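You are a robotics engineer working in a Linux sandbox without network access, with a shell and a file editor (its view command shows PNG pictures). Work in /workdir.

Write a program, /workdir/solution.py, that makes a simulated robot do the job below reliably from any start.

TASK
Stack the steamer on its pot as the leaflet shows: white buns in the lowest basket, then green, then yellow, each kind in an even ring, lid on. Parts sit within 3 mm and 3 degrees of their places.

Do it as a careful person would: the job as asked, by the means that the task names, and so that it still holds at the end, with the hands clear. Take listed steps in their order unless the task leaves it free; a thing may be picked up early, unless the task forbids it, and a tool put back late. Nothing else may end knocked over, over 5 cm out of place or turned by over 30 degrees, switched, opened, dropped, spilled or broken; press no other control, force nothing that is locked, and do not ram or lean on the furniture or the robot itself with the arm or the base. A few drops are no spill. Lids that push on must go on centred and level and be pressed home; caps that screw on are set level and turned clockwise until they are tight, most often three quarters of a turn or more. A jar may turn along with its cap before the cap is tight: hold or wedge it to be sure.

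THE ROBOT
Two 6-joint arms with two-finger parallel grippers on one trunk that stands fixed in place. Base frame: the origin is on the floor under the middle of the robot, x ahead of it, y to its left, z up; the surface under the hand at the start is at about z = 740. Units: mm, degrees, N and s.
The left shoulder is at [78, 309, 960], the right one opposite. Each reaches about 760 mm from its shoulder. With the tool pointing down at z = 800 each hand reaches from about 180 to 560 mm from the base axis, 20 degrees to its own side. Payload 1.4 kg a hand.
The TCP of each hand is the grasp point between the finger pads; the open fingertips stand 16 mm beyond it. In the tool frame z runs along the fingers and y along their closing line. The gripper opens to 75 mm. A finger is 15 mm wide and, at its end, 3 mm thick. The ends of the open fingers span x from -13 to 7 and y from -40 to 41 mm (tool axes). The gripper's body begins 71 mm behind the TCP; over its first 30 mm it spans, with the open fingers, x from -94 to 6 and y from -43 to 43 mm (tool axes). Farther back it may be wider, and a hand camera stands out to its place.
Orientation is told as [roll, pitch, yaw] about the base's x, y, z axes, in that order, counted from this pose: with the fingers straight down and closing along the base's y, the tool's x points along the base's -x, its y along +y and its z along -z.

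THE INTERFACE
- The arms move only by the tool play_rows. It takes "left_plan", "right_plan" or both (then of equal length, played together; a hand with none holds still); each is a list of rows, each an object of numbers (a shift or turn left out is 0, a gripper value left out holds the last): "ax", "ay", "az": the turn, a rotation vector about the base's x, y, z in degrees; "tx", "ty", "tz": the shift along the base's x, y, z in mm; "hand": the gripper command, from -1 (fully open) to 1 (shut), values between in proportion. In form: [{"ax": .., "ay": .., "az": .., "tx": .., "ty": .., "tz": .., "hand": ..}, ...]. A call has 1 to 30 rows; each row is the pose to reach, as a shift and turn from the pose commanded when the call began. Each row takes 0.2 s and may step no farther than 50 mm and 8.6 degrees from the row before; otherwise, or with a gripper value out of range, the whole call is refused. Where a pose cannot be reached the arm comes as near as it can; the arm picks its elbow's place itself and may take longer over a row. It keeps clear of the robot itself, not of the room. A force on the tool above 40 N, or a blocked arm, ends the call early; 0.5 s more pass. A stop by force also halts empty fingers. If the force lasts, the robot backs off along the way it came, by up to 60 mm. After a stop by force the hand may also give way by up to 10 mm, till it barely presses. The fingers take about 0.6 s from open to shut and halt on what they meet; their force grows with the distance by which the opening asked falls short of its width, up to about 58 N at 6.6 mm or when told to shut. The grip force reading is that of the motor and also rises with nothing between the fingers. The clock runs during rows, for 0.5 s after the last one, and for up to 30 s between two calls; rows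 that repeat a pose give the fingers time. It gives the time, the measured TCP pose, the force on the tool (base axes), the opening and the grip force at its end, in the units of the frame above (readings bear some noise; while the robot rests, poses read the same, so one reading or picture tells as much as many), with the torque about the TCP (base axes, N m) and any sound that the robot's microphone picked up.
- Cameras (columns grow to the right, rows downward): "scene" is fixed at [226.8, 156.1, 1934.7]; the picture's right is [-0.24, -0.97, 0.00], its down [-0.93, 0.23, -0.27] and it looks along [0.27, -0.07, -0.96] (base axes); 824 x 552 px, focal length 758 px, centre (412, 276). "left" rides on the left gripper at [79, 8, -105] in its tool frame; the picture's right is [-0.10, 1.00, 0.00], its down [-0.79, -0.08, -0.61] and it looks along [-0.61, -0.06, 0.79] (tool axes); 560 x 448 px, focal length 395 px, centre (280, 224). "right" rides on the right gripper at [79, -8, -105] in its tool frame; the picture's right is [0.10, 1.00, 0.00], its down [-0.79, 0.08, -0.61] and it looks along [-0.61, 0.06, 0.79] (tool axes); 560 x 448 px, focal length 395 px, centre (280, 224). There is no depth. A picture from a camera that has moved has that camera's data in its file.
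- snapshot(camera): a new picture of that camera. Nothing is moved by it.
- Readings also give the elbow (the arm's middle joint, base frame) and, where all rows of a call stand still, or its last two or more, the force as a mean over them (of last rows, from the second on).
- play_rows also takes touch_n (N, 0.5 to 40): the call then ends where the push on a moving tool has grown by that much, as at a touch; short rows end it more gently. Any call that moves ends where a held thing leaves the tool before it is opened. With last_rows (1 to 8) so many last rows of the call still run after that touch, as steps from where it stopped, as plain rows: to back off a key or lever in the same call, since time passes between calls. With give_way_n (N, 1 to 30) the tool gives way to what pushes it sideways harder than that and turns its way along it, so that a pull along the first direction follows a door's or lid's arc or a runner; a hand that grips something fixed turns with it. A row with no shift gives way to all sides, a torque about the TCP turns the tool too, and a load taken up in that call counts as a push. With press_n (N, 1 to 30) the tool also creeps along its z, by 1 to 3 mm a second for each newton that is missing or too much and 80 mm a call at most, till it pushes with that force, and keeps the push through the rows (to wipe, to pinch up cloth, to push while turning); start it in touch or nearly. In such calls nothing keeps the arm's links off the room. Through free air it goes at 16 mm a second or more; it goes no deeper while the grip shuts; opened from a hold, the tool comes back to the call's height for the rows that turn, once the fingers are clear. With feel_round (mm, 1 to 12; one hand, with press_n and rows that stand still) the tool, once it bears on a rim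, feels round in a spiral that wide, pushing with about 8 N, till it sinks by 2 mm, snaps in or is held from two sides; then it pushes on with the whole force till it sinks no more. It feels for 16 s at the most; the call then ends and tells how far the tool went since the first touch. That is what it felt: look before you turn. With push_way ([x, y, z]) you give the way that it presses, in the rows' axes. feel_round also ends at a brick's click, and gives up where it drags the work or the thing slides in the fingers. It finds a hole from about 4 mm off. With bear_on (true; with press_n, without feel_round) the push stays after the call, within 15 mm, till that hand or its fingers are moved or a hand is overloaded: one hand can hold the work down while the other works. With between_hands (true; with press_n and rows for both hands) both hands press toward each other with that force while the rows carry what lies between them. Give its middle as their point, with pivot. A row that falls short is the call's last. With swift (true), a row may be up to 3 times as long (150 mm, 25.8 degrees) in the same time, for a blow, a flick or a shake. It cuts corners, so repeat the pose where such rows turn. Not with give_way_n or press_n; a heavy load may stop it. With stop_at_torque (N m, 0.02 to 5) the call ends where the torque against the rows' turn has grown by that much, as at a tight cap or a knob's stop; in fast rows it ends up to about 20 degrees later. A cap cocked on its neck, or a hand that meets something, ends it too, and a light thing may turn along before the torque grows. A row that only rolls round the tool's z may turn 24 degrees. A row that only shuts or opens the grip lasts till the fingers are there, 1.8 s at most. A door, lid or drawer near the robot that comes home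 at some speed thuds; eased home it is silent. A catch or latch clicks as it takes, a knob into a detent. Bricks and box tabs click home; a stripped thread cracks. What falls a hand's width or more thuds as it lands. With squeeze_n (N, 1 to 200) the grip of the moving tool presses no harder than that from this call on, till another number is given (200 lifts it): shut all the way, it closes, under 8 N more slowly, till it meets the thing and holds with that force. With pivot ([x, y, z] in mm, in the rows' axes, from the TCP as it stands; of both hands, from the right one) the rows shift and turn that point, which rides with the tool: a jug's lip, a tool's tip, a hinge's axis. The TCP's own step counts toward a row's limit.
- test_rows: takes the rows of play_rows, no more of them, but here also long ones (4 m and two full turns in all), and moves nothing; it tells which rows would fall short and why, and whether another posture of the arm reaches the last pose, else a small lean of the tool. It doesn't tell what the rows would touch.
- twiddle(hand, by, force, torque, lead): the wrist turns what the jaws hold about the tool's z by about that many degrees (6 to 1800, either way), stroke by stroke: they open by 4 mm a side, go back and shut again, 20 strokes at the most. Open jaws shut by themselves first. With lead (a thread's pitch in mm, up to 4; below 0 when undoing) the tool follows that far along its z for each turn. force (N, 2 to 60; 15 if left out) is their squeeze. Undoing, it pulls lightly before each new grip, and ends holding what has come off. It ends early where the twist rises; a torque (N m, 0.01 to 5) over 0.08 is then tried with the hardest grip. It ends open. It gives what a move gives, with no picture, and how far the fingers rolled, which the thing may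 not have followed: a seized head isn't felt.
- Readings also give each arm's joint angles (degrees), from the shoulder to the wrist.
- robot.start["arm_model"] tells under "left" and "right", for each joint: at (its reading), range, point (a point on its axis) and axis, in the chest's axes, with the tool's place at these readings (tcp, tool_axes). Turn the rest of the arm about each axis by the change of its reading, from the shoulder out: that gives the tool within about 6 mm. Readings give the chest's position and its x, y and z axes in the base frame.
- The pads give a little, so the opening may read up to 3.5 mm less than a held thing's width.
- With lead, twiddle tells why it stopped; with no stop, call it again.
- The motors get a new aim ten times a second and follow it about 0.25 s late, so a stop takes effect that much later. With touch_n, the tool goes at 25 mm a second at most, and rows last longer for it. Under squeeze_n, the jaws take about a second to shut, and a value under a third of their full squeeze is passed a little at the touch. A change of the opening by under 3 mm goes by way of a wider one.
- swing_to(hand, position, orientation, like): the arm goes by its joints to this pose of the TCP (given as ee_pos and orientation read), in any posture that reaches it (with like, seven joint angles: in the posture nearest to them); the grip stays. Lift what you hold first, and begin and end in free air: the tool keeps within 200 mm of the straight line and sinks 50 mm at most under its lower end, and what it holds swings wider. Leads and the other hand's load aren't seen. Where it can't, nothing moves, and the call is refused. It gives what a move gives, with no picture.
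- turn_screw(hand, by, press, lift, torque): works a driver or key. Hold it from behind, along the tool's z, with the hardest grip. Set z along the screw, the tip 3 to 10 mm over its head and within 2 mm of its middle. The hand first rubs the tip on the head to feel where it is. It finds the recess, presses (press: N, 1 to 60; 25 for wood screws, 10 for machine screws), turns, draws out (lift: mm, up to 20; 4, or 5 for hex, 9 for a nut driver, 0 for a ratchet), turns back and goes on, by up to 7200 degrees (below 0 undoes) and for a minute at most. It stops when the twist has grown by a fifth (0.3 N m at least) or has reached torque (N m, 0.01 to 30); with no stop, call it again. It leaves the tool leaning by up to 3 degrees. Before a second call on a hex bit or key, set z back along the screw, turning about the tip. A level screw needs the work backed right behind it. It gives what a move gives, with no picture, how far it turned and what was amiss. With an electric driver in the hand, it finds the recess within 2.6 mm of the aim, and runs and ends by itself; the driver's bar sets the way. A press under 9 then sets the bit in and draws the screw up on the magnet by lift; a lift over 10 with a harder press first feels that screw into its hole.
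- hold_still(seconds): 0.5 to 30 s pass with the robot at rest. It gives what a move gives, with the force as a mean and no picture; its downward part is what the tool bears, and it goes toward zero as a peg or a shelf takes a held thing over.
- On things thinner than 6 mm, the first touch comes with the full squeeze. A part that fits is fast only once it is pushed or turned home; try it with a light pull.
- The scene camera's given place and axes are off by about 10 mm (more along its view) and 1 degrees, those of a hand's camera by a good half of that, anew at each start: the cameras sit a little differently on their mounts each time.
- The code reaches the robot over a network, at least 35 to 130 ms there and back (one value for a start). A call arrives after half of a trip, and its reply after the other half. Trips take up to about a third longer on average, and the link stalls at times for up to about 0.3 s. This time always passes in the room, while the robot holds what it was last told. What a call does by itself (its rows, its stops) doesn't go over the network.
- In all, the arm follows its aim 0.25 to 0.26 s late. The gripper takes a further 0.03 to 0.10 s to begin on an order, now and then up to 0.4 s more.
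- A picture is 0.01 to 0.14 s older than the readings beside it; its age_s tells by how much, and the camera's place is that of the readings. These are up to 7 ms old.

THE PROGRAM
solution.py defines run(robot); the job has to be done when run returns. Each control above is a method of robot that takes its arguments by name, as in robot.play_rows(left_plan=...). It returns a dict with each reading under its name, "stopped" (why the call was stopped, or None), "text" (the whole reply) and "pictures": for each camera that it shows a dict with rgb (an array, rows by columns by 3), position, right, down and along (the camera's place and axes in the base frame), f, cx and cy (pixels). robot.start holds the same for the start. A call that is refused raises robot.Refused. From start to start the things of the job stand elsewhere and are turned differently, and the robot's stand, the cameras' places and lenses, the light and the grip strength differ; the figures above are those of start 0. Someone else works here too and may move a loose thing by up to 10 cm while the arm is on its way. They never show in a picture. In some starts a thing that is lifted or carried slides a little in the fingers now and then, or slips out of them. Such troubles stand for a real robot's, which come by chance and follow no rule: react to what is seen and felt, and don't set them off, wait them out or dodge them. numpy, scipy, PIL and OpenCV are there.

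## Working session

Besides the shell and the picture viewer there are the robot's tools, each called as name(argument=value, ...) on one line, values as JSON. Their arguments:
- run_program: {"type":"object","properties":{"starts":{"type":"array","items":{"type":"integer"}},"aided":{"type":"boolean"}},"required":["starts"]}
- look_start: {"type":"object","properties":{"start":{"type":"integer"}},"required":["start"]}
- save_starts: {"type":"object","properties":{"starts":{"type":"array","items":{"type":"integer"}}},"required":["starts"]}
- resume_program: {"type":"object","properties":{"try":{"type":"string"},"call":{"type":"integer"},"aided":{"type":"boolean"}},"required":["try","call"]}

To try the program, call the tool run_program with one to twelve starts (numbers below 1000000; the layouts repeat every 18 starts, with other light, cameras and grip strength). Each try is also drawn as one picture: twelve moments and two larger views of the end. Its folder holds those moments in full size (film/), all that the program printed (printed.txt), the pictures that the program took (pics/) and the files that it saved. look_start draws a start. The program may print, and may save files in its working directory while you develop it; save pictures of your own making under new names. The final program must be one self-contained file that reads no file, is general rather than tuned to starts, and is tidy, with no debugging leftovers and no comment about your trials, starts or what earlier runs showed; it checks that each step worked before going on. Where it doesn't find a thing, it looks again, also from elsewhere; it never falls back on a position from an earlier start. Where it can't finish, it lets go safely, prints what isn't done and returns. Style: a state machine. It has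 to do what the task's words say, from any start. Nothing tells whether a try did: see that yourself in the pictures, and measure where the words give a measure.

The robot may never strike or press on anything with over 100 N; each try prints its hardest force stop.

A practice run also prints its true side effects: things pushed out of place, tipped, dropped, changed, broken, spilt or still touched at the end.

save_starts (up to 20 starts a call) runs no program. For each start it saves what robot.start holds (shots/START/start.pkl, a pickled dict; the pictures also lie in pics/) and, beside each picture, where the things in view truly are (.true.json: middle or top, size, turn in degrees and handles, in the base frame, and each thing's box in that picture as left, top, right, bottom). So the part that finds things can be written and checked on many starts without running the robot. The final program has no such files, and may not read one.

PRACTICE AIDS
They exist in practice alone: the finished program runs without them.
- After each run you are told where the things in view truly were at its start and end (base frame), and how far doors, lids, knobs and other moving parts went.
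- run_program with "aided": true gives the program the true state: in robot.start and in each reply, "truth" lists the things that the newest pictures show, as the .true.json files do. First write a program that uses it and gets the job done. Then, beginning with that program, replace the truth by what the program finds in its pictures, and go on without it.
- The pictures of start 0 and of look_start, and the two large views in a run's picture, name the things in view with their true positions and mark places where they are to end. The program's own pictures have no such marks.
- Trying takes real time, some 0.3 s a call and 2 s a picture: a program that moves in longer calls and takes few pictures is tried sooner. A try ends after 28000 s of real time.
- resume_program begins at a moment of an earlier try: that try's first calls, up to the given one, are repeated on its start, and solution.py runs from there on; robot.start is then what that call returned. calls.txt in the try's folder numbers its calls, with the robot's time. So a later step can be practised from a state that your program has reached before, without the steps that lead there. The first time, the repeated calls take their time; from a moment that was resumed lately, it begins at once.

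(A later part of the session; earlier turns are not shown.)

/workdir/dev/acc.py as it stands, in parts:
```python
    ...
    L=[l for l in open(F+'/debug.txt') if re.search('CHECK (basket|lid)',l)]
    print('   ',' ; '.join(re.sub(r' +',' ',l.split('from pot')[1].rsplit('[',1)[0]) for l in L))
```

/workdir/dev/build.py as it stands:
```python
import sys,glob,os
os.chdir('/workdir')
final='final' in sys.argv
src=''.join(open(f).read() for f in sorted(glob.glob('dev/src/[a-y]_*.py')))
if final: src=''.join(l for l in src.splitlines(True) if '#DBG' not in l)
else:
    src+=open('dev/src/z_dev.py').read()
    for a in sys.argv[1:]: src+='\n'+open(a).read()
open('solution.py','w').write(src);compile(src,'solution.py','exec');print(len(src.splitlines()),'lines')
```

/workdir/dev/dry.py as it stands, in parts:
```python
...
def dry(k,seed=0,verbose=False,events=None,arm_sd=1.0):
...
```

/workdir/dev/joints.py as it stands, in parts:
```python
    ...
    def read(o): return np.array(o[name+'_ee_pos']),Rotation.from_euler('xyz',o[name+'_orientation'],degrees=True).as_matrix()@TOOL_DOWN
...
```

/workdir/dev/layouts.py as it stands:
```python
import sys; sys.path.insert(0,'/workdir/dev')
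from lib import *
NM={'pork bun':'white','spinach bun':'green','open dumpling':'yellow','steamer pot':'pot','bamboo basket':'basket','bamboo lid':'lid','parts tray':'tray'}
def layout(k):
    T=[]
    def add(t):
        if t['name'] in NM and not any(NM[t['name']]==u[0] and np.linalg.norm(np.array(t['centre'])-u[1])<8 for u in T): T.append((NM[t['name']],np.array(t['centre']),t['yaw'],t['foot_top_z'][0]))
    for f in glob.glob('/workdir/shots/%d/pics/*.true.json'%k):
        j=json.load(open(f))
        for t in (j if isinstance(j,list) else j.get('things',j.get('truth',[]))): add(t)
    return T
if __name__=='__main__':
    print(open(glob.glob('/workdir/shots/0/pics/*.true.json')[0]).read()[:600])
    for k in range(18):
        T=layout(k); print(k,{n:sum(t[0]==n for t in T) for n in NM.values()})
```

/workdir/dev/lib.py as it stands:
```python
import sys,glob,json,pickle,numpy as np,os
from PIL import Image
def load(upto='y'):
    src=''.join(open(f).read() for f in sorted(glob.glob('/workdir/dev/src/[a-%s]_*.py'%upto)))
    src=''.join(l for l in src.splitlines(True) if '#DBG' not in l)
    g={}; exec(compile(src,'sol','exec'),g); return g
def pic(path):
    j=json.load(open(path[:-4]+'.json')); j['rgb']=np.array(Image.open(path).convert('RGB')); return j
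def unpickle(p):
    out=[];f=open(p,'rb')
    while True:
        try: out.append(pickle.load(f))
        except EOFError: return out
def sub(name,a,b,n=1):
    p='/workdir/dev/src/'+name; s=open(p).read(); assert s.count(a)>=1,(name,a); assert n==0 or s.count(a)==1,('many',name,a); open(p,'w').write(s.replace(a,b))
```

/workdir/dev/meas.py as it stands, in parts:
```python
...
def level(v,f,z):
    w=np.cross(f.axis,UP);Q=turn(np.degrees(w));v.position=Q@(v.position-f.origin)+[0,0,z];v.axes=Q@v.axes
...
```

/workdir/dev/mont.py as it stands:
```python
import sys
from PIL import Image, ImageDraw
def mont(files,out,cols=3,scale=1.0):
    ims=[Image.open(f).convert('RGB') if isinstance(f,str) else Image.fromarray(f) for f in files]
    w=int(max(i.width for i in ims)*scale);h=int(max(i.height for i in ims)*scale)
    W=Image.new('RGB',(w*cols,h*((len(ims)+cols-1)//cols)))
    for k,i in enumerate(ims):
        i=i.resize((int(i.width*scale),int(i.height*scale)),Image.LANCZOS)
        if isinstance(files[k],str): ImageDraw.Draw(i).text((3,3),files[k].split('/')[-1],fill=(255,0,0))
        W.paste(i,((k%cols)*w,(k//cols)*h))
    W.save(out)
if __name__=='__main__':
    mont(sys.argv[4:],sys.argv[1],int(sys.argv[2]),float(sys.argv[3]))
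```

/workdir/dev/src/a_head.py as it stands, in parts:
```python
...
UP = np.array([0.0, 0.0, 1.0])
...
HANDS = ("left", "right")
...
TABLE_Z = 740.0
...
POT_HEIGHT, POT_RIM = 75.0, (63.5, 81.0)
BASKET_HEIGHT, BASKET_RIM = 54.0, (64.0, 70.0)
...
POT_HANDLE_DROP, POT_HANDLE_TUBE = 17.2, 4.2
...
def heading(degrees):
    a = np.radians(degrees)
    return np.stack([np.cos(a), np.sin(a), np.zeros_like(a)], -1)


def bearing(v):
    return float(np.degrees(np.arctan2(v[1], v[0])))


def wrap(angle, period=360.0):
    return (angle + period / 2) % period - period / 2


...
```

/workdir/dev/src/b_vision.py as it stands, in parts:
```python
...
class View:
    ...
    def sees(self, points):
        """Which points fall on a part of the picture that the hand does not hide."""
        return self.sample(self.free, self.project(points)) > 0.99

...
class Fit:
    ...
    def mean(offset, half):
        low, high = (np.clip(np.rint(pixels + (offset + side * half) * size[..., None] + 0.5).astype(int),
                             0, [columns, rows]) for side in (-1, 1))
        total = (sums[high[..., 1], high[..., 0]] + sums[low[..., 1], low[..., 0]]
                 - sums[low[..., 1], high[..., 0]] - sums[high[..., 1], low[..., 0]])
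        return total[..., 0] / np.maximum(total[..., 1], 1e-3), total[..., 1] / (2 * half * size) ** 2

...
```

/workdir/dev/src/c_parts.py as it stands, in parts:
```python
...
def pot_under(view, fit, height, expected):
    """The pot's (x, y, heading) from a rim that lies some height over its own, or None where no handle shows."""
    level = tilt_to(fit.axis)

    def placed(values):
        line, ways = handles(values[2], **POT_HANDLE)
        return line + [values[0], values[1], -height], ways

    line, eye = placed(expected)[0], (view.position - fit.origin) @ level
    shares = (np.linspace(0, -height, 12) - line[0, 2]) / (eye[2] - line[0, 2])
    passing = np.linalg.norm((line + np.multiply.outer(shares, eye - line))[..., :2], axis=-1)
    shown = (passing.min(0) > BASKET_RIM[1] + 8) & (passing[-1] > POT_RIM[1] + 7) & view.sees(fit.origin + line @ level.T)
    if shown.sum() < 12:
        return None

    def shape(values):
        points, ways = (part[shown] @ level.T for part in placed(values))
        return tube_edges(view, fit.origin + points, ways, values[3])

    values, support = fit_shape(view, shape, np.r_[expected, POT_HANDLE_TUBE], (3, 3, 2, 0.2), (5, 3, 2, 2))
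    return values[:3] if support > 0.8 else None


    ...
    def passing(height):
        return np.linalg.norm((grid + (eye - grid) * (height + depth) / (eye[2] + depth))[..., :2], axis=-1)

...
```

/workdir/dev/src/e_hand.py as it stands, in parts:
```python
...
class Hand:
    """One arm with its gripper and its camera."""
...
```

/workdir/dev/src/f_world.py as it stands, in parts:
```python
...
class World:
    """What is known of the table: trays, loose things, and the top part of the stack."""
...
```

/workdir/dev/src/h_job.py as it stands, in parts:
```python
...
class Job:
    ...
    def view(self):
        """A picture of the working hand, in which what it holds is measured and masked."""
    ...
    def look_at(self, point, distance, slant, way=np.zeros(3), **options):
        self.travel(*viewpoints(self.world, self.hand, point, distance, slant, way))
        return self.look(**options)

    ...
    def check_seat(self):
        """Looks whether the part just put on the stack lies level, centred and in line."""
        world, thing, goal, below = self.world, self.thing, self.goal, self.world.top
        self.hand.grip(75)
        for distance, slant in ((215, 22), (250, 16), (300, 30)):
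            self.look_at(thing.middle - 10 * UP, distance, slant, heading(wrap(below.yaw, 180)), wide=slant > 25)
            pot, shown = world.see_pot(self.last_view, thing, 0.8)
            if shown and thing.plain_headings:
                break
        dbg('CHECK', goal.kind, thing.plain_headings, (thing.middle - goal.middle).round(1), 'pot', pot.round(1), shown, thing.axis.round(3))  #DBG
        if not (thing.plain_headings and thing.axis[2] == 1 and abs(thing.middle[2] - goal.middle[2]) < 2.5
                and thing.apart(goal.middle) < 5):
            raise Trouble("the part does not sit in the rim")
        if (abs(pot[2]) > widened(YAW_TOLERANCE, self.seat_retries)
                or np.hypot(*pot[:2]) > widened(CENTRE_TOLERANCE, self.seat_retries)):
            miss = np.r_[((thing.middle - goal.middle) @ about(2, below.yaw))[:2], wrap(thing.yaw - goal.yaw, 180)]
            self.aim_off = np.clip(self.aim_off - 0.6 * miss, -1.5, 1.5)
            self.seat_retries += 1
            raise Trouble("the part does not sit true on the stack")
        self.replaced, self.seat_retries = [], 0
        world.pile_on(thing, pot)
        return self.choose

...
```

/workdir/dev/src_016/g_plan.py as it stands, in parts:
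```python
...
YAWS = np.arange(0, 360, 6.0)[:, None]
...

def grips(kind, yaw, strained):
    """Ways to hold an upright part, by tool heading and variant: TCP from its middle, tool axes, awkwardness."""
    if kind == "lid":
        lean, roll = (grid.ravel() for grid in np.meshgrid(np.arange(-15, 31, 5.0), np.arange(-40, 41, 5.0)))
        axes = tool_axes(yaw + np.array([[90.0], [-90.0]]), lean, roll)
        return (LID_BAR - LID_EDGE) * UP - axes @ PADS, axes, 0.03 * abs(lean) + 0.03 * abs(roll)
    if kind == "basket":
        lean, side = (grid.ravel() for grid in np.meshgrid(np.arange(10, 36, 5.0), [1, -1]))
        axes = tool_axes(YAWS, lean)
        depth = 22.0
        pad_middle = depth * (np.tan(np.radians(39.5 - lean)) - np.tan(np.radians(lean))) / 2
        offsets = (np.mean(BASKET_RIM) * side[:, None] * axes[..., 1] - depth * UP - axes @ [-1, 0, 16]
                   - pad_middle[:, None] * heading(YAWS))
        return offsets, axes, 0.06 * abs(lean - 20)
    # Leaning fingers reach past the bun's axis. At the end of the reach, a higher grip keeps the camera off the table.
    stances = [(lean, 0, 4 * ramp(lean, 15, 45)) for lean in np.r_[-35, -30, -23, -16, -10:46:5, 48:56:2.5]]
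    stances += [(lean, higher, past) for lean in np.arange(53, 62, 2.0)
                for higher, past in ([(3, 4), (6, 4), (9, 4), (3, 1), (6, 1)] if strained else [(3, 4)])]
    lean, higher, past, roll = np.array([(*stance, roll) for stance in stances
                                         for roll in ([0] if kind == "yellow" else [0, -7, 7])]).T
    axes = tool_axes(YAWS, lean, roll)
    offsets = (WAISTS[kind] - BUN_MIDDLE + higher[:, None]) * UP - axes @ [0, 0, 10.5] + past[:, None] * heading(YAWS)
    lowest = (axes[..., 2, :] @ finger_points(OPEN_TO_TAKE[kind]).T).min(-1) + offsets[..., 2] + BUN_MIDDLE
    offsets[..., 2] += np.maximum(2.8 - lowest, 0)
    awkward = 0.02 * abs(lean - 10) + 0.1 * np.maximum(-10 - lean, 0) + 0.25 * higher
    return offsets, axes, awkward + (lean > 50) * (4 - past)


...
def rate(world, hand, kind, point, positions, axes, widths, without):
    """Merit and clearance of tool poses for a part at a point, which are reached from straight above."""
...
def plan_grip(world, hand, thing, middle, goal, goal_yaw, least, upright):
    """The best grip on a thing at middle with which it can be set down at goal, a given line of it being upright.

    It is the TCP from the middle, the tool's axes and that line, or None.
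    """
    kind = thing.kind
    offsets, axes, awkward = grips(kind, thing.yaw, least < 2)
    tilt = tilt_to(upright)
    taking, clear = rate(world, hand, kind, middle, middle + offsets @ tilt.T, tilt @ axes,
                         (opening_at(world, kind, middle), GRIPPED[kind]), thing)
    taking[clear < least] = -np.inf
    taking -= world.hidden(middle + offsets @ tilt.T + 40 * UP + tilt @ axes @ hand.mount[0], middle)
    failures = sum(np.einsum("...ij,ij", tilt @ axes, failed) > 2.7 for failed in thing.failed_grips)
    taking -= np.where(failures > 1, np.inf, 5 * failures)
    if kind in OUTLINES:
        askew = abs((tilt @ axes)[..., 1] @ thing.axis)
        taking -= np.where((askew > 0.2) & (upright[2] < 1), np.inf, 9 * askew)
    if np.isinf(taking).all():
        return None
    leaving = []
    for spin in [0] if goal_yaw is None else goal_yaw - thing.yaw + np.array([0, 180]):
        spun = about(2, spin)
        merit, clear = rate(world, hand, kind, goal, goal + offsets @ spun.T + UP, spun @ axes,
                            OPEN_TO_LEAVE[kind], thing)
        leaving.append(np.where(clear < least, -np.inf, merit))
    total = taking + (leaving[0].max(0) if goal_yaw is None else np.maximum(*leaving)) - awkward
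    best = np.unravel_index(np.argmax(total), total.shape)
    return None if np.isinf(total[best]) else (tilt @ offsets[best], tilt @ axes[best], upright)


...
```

```bash
cd /workdir/dev; python3 - <<'EOF'
from lib import *
sub('h_job.py','''        for distance, slant in ((215, 22), (250, 16), (300, 30)):
            self.look_at(thing.middle - 10 * UP, distance, slant, heading(wrap(below.yaw, 180)), wide=slant > 25)
''','''        way = heading(wrap(below.yaw, 180))
        handle = thing.middle * [1, 1, 0] - 95 * way + (TABLE_Z + POT_HEIGHT - POT_HANDLE_DROP) * UP
        for distance, slant in ((245, 15), (280, 12), (320, 14)):
            self.look_at((2 * thing.middle + handle) / 3, distance, slant, way, wide=distance > 300)
''')
sub('h_job.py','lies level, centred and in line."""','lies level, and centred on the pot and in line with it."""')
sub('c_parts.py','''    shown = (passing.min(0) > BASKET_RIM[1] + 8) & (passing[-1] > POT_RIM[1] + 7) & view.sees(fit.origin + line @ level.T)
''','''    shown = (passing.min(0) > BASKET_RIM[1] + 8) & (passing[-1] > POT_RIM[1] + 7)
    shown &= view.sees(fit.origin + line @ level.T)
''')
EOF
grep -n "Looks whether the part" src/h_job.py; cat src/d_arm.py
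```

```text
507:        """Looks whether the part just put on the stack lies level, and centred on the pot and in line with it."""


# ---------------------------------------------------------------- the arms

class Kinematics:
    """An arm as a swing, three pitch joints, a side joint and a roll; works on arrays of poses."""

    def __init__(self, model, chest):
        used = [0, 1, 3, 4, 5, 6]
        points = np.array(model["point"])[used] + chest
        axes = unit(np.array(model["axis"])[used])
        tool = Rotation.from_matrix(np.array(model["tool_axes"]).T).as_matrix()
        tcp = np.array(model["tcp"]) + chest
        wrist = points[4] + axes[4] * ((points[5] - points[4]) @ axes[4])
        self.base = np.r_[points[0, :2], points[1, 2]]
        self.shoulder = np.linalg.norm(points[1] - self.base)
        self.links = np.linalg.norm(np.diff(np.vstack([points[1:4], wrist]), axis=0), axis=1)
        self.tcp = (tcp - wrist) @ tool
        angles = self.angles(tcp, tool)[0]
        swung = about(2, angles[0])
        own = [UP] + [swung[:, 1]] * 3 + [swung @ about(1, angles[1:4].sum())[:, 0], tool[:, 2]]
        travel = np.array(model["range"])[used] - np.array(model["at"])[used, None]
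        self.limits = np.sort(angles[:, None] + np.sign((axes * own).sum(1))[:, None] * travel)
        self.limits += [2.0, -2.0]
        self.limits[2] = ELBOW_RANGE

    def angles(self, position, axes):
        """The joint angles for a tool pose, and the millimetres of reach that are left."""
        wrist = position - axes @ self.tcp - self.base
        swing = np.degrees(np.arctan2(wrist[..., 1], wrist[..., 0]))
        local = about(2, -swing) @ axes
        pitch = np.arctan2(local[..., 0, 2], local[..., 2, 2]) % (2 * np.pi)
        upper, fore, last = self.links
        out = np.hypot(wrist[..., 0], wrist[..., 1]) - self.shoulder - last * np.sin(pitch)
        up = wrist[..., 2] - last * np.cos(pitch)
        span = np.hypot(out, up)
        bend = np.arccos(np.clip((span ** 2 - upper ** 2 - fore ** 2) / (2 * upper * fore), -1, 1))
        lift = np.arctan2(out, up) - np.arctan2(fore * np.sin(bend), upper + fore * np.cos(bend))
        others = [lift, bend, pitch - lift - bend, -np.arcsin(local[..., 1, 2]),
                  np.arctan2(local[..., 1, 0], local[..., 1, 1])]
        return np.stack([swing] + [np.degrees(a) for a in others], -1), upper + fore - span

    def reaches(self, positions, axes):
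        angles = self.angles(positions, axes)[0]
        return ((angles > self.limits[:, 0] - 1.5) & (angles < self.limits[:, 1] + 1.5)).all(-1)

    def chain(self, angles):
        """Shoulder, elbow, forearm's end, wrist and TCP, with the tool's axes."""
        swung = about(2, angles[..., 0])
        points = [self.base + self.shoulder * swung[..., 0]]
        for k, length in enumerate(self.links):
            link = swung @ about(1, angles[..., 1:k + 2].sum(-1))
            points.append(points[-1] + length * link[..., 2])
        axes = link @ about(0, angles[..., 4]) @ about(2, angles[..., 5])
        return np.stack(points + [points[-1] + axes @ self.tcp], -2), axes

    def weights(self, angles):
        """The torques of the arm's own weight on the pitch and side joints, in N m."""
        points, axes = self.chain(angles)
        shoulder, elbow, end, wrist, _ = np.moveaxis(points, -2, 0)
        middles = [(shoulder + elbow) / 2, (elbow + end) / 2, wrist, wrist + 75 * axes[..., 2]]
        swung = about(2, angles[..., 0])
        side = (swung @ about(1, angles[..., 1:4].sum(-1)))[..., 0]
        joints = [(shoulder, swung[..., 1]), (elbow, swung[..., 1]), (end, swung[..., 1]), (wrist, side)]
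        return np.stack([sum((np.cross(middle - point, -0.0098 * mass * UP) * axis).sum(-1)
                             for middle, mass in list(zip(middles, LINK_MASSES))[k:])
                         for k, (point, axis) in enumerate(joints)], -1)


class Belief:
    """A Kalman filter over the arms' errors and the places of the things."""

    def __init__(self):
        self.mean, self.cov = np.zeros(0), np.zeros((0, 0))

    def add(self, mean, spread):
        indices = len(self.mean) + np.arange(len(mean))
        self.mean, self.cov = np.r_[self.mean, mean], np.pad(self.cov, (0, len(mean)))
        self.loosen(indices, spread)
        return indices

    def loosen(self, indices, spread):
        self.cov[indices, indices] += np.square(spread)

    def fade(self, indices, kept, spread):
        """Forgets part of what is known of errors that wander."""
        self.mean[indices] *= kept
        self.cov[indices] *= kept[:, None]
        self.cov[:, indices] *= kept
        self.loosen(indices, spread * np.sqrt(1 - kept ** 2))

    def correct(self, indices, misfit, noise, gate=np.inf):
        """Takes in a measurement unless its surprise, which is returned, passes the gate.

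        misfit maps rows of the indexed values to rows of differences that should be zero.
        """
        start = values = self.mean[indices]
        nudges = np.vstack([np.zeros(len(indices)), 1e-3 * np.eye(len(indices))])
        for _ in range(2):
            rows = misfit(values + nudges)
            slopes = (rows[1:] - rows[0]).T / 1e-3
            error = rows[0] + slopes @ (start - values)
            shared = self.cov[:, indices] @ slopes.T
            weight = np.linalg.inv(slopes @ shared[indices] + noise)
            step = -shared @ weight @ error
            values = start + step[indices]
        surprise = float(error @ weight @ error)
        if surprise < gate:
            self.mean = self.mean + step
            self.cov = self.cov - shared @ weight @ shared.T
            self.cov = (self.cov + self.cov.T) / 2
        return surprise


class ArmModel:
    """Where a tool truly is, given its joint readings and the believed errors.

    The errors are joint offsets, their wandering part, sag per N m, the mount's
    tilt and shift, and a twist of the tool.
    """

    WANDER = np.array([0.07, 0.07, 0.09, 0.13, 0.13, 0.13])

    def __init__(self, kinematics, belief, angles):
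        self.kinematics, self.belief, self.angles_seen = kinematics, belief, angles
        self.indices = belief.add(np.r_[np.zeros(12), 0.1, 0.2, 0.7, 0.7, np.zeros(8)],
                                  np.r_[2.5, 2.5, 2.5, 3.5, 2.5, 2.5, self.WANDER, 0.1, 0.15, 0.5, 0.5,
                                        0.6, 1.0, 25, 25, 25, 0.6, 0.6, 0.6])
        read = kinematics.chain(angles)[0][-1]
        belief.correct(self.indices, lambda errors: self.tool(angles, errors)[0] - read, 12.0 ** 2 * np.eye(3))

    def arrive(self, angles):
        self.belief.fade(self.indices[6:12], np.exp(-(abs(angles - self.angles_seen) + 0.3) / 15), self.WANDER)
        self.angles_seen = angles

    def doubt(self):
        self.belief.loosen(self.indices[6:12], 3 * self.WANDER)

    @staticmethod
    def _frames(errors):
        return (about(0, errors[..., 16]) @ about(1, errors[..., 17]),
                about(0, errors[..., 21]) @ about(1, errors[..., 22]) @ about(2, errors[..., 23]))

    def links(self, angles, errors=None):
        """The true points of the chain and the true axes of the tool."""
        errors = self.belief.mean[self.indices] if errors is None else errors
        true = angles + errors[..., :6] + errors[..., 6:12]
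        true[..., 1:5] += errors[..., 12:16] * self.kinematics.weights(angles)
        points, axes = self.kinematics.chain(true)
        (tilt, twist), base = self._frames(errors), self.kinematics.base
        return base + (points - base) @ np.swapaxes(tilt, -1, -2) + errors[..., None, 18:21], tilt @ axes @ twist

    def tool(self, angles, errors=None):
        points, axes = self.links(angles, errors)
        return points[..., -1, :], axes

    def solve(self, position, axes):
        """The readings at which the tool truly has a pose, and the room left to reach and joint limits."""
        errors, kinematics = self.belief.mean[self.indices], self.kinematics
        tilt, twist = self._frames(errors)
        true, spare = kinematics.angles(kinematics.base + (position - errors[18:21] - kinematics.base) @ tilt,
                                        tilt.T @ axes @ twist.T)
        sagged = true - errors[:6] - errors[6:12]
        angles = sagged.copy()
        for _ in range(2):
            angles[..., 1:5] = sagged[..., 1:5] - errors[12:16] * kinematics.weights(angles)
        room = np.minimum(angles - kinematics.limits[:, 0], kinematics.limits[:, 1] - angles)
        return angles, np.minimum(spare, room.min(-1))
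```

```bash
cd /workdir/dev; python3 - <<'EOF'
from lib import *
sub('g_plan.py','def grips(kind, yaw, strained):','def grips(kind, yaw, least):')
sub('g_plan.py','''    stances += [(lean, higher, past) for lean in np.arange(53, 62, 2.0)
                for higher, past in ([(3, 4), (6, 4), (9, 4), (3, 1), (6, 1)] if strained else [(3, 4)])]
''','''    strains = [(3, 4)] + (least < 2) * [(6, 4), (9, 4), (3, 1), (6, 1)] + (least < 0) * [(3, -2), (6, -2), (6, -5)]
    stances += [(lean, *strain) for lean in np.arange(53, 62, 2.0) for strain in strains]
''')
sub('g_plan.py','grips(kind, thing.yaw, least < 2)','grips(kind, thing.yaw, least)')
EOF
cat t81.py | head -40; (python3 dry.py 16,2 1 > /tmp/d1.txt 2>&1 &) ; python3 dry.py 4,8 0 2>&1 | cut -c1-220 | head -30; sleep 20; cut -c1-220 /tmp/d1.txt | head -30
```

```text
from show import *
import itertools
np.set_printoptions(precision=1,suppress=True,linewidth=200)
for run in sorted(glob.glob('/workdir/runs/01[56]_start*')):
    W=pickle.load(open(run+'/world.pkl','rb')); k=int(run[-2:])
    start=pickle.load(open('/workdir/shots/%d/start.pkl'%(k%18),'rb'))
    class R: pass
    R.start=start; w=World(); hands={n:Hand(R,n,w.belief) for n in HANDS}; w.belief.mean,w.belief.cov=W['mean'],W['cov']; out=[]
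    for n,h in hands.items():
        h.mount=W['mounts'][n]
        for way in ((-24,) if n=='left' else (9,)):
            pot=[W['mean'][i[:3]] for kk,i in W['things'] if kk=='pot'][0]
            best=[]
            for least in (2.5,1,-0.5):
              for r in np.arange(730,670,-2.):
                p=np.r_[60,300*np.sign(h.kinematics.base[1]),753]+r*heading(way)
                off,ax,_=grips('white',0,least<2); sel=abs(wrap(YAWS[:,0]-way))<20; off,ax=off[sel],ax[sel]
                if (rate(w,h,'white',p,p+off,ax,(50,33),None)[1]>=least).any(): best.append(int(r)); break
            out.append(best)
    print(k,k%18,out)
layout 4 ['The steamer is stacked and filled.'] calls 558 t 950 cpu 63 takes 26 setbacks 0 worst 3.2 251 pwwwwwbgggggbyyyybl
     pot basket  expected [   ] found None yaw 4 72:-0.2 94:-0.2 113:-0.2 132:-0.2
     STATE examine 2 194 392
     pot basket  expected [    ] found None yaw 5 236:-0.4 255:-0.4 293:-0.4 330:-0.4 367:-0.4
     pot basket  expected [  ] found None yaw 4 418:0.2 456:0.2 493:0.2 530:0.2
layout 8 ['The steamer is stacked and filled.'] calls 457 t 737 cpu 135 takes 20 setbacks 0 worst -2.9 290 pwwwwwbgggggbyyyybl
     STATE examine 2 53 346
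     pot basket  expected [   ] found None yaw 3 78:-0.3 98:-0.3 244:-0.2
     TOUCH 2 290:-2.9 292:-2.9
     pot basket  expected [     ] found None yaw 2 411:0.6 430:0.6
layout 16 ['Not done: the green buns, the basket for the yellow buns, the yellow buns, the lid. Last trouble: the next part is not found or cannot be gripped.'] calls 558 t 1012 cpu 143 takes 16 setbacks 5 worst 2.4 113 
     STATE examine 6 53 236 427 503 527 552
     pot basket  expected [    ] found None yaw 2 117:-0.2 260:-0.2
     pot basket  expected [     ] found None yaw 1 211:0.5
     pot basket  expected [   ] found None yaw 1 355:-0.1
     TROUBLE the next part is not found or cannot be gripped 5 355 430 506 531 556
     STATE search 4 356 431 507 532
layout 2 ['The steamer is stacked and filled.'] calls 551 t 904 cpu 50 takes 20 setbacks 0 worst 0.9 268 pwwwwwbgggggbyyyybl
     STATE search 1 23
     pot basket  expected [     ] found None yaw 1 490:0.3
```

```bash
cd /workdir/dev; sed -i "s/grips('white',0,least<2)/grips('white',0,least)/; s/np.arange(730,670,-2.)/np.arange(744,670,-2.)/" t81.py; (python3 t81.py > /tmp/t81.txt 2>&1 &); cat > t83.py <<'EOF'
import dry, numpy as np
j,things,LOG=dry.dry(16,1)
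G=vars(dry); np.set_printoptions(precision=1,suppress=True,linewidth=200)
w=j.world; h=j.hands['right']
print([ (t.kind,t.middle) for t in things if t.kind=='green'])
print([ (t.kind,t.middle) for t in w.things if t.kind=='green'])
print(w.belief.mean[h.model.indices])
for least in (2.5,1,-0.5):
  for r in np.arange(744,670,-2.):
    p=np.r_[60,-300,753]+r*G['heading'](9.)
    off,ax,_=G['grips']('white',0,least); sel=abs(G['wrap'](G['YAWS'][:,0]-9))<20; off,ax=off[sel],ax[sel]
    w.things=[t for t in w.things if t.kind!='green']
    if (G['rate'](w,h,'white',p,p+off,ax,(50,33),None)[1]>=least).any(): print(least,r); break
print([l for l in LOG if 'examine' in l or 'TROUBLE' in l][:10])
EOF
python3 t83.py 2>&1 | tail -12 | cut -c1-400; cat /tmp/t81.txt
```

```text
     pot basket  expected [    ] found None yaw 2 117:-0.2 260:-0.2
     pot basket  expected [     ] found None yaw 1 211:0.5
     pot basket  expected [   ] found None yaw 1 355:-0.1
     TROUBLE the next part is not found or cannot be gripped 5 355 430 506 531 556
     STATE search 4 356 431 507 532
[('green', array([481.6, 113.1, 879. ])), ('green', array([524.3,  54.4, 879. ])), ('green', array([524.8, 126.2, 879. ])), ('green', array([ 751., -192.,  753.])), ('green', array([482.1,  67.6, 879. ]))]
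[('green', array([481.5, 112.6, 878.8])), ('green', array([482.3,  67.3, 879. ])), ('green', array([524.4, 126.3, 879. ])), ('green', array([524.7,  54.5, 878.7]))]
[ 0.6  0.6 -0.3 -2.8 -1.2  0.3  0.  -0.   0.   0.  -0.   0.   0.2  0.2  0.6  0.5 -0.7  0.2 -9.8  0.4  7.8  0.2 -0.1 -0. ]
2.5 678.0
1 678.0
-0.5 680.0
['[53 89] STATE examine', '[236 404] STATE examine', '[355 618] TROUBLE the next part is not found or cannot be gripped ', '[427 749] STATE examine', '[430 756] TROUBLE the next part is not found or cannot be gripped ', '[503 893] STATE examine', '[506 900] TROUBLE the next part is not found or cannot be gripped ', '[527 942] STATE examine', '[531 953] TROUBLE the next part is not found or cannot 
38 2 [[702, 712, 716], [718, 726, 732]]
39 3 [[698, 706, 712], [706, 714, 720]]
40 4 [[718, 724, 732], [702, 708, 710]]
41 5 [[700, 708, 716], [722, 728, 732]]
44 8 [[716, 722, 730], [712, 722, 726]]
45 9 [[714, 720, 728], [706, 714, 720]]
46 10 [[716, 722, 728], [726, 734, 740]]
48 12 [[710, 718, 720], [714, 720, 722]]
50 14 [[710, 716, 724], [710, 716, 724]]
51 15 [[708, 716, 722], [712, 720, 726]]
52 16 [[708, 714, 722], [702, 708, 714]]
53 17 [[700, 708, 714], [708, 714, 718]]
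54 0 [[710, 716, 726], [730, 736, 738]]
55 1 [[714, 720, 728], [724, 730, 734]]
57 3 [[706, 712, 720], [704, 714, 720]]
59 5 [[702, 708, 716], [714, 722, 724]]
60 6 [[710, 716, 724], [712, 718, 726]]
61 7 [[718, 726, 732], [720, 726, 734]]
62 8 [[714, 720, 724], [710, 718, 724]]
65 11 [[708, 716, 722], [702, 714, 718]]
66 12 [[716, 722, 730], [712, 718, 722]]
67 13 [[716, 724, 726], [706, 716, 722]]
69 15 [[702, 714, 716], [712, 720, 726]]
70 16 [[716, 722, 730], [698, 704, 712]]
```

```bash
cd /workdir/dev; cat > t84.py <<'EOF'
from show import *
np.set_printoptions(precision=1,suppress=True,linewidth=200)
for run in sorted(glob.glob('/workdir/runs/01[56]_start*')):
    W=pickle.load(open(run+'/world.pkl','rb')); k=int(run[-2:])
    start=pickle.load(open('/workdir/shots/%d/start.pkl'%(k%18),'rb'))
    class R: pass
    R.start=start; out=[]
    for n,lay,p0,trs in (('right','016_start70',(751,-192),0),('left','015_start38',(711,18),0)):
        w=World(); hands={n:Hand(R,n,w.belief) for n in HANDS}; w.belief.mean,w.belief.cov=W['mean'],W['cov']
        h=hands[n]; h.mount=W['mounts'][n]; w.trays=pickle.load(open('/workdir/runs/'+lay+'/world.pkl','rb'))['trays']
        if k==38: print([(c,bearing(m[:,0])) for c,m in w.trays])
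        p0=np.r_[p0,753.]; way=bearing(p0-h.kinematics.base); best=[]
        for least in (2.5,1,-0.5):
            off,ax,_=grips('white',0,least); sel=abs(wrap(YAWS[:,0]-way))<25; off,ax=off[sel],ax[sel]
            for r in np.arange(40,-40,-2.):
                p=p0+r*heading(way)
                if (rate(w,h,'white',p,p+off,ax,(50,33),None)[1]>=least).any(): best.append(int(r)); break
        out.append(best)
    print(k,k%18,out)
EOF
python3 t84.py
```

```text
[(array([ 476., -172.,  746.]), 0.0), (array([464., 356., 746.]), 0.0)]
[(array([424., -24., 746.]), 0.0), (array([408., 496., 746.]), 0.0)]
38 2 [[4, 12, 26], [-12, 0, 4]]
39 3 [[-2, 2, 10], [-24, -8, 0]]
40 4 [[-4, 2, 10], [8, 14, 24]]
41 5 [[4, 26, 28], [-14, -4, 4]]
44 8 [[4, 10, 18], [6, 12, 20]]
45 9 [[-2, 2, 10], [4, 10, 20]]
46 10 [[24, 34, 40], [4, 14, 18]]
48 12 [[0, 8, 14], [-2, 8, 8]]
50 14 [[0, 4, 12], [-4, 4, 12]]
51 15 [[-2, 6, 14], [-2, 4, 12]]
52 16 [[-6, -2, 6], [-2, 4, 14]]
53 17 [[0, 4, 12], [-14, -2, 4]]
54 0 [[6, 34, 34], [-2, 6, 14]]
55 1 [[2, 30, 30], [2, 10, 18]]
57 3 [[-4, 6, 14], [-8, 0, 6]]
59 5 [[2, 10, 14], [-14, -4, 2]]
60 6 [[-2, 6, 12], [-4, 4, 14]]
61 7 [[2, 26, 28], [8, 16, 22]]
62 8 [[-2, 2, 10], [6, 12, 14]]
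65 11 [[-2, 4, 12], [-2, 4, 12]]
66 12 [[-2, 6, 10], [4, 12, 20]]
67 13 [[0, 4, 12], [4, 14, 18]]
69 15 [[-2, 8, 14], [-12, 4, 4]]
70 16 [[-8, 0, 8], [6, 12, 22]]
```

```bash
cd /workdir; python3 dev/build.py && rm -rf dev/src_017 && cp -r dev/src dev/src_017 && python3 -c "import ast;ast.parse(open('solution.py').read())" && wc -l solution.py; python3 - <<'EOF'
s=open('/workdir/dev/acc.py').read()
s=s.replace("l.split('from pot')[1].rsplit('[',1)[0]","l.split(' pot ')[1].rsplit('[',1)[0]")
open('/workdir/dev/acc.py','w').write(s)
EOF
df -h /workdir | tail -1
```

```text
2457 lines
2457 solution.py
/dev/vda        252G  3.7G   78G   5% /
```

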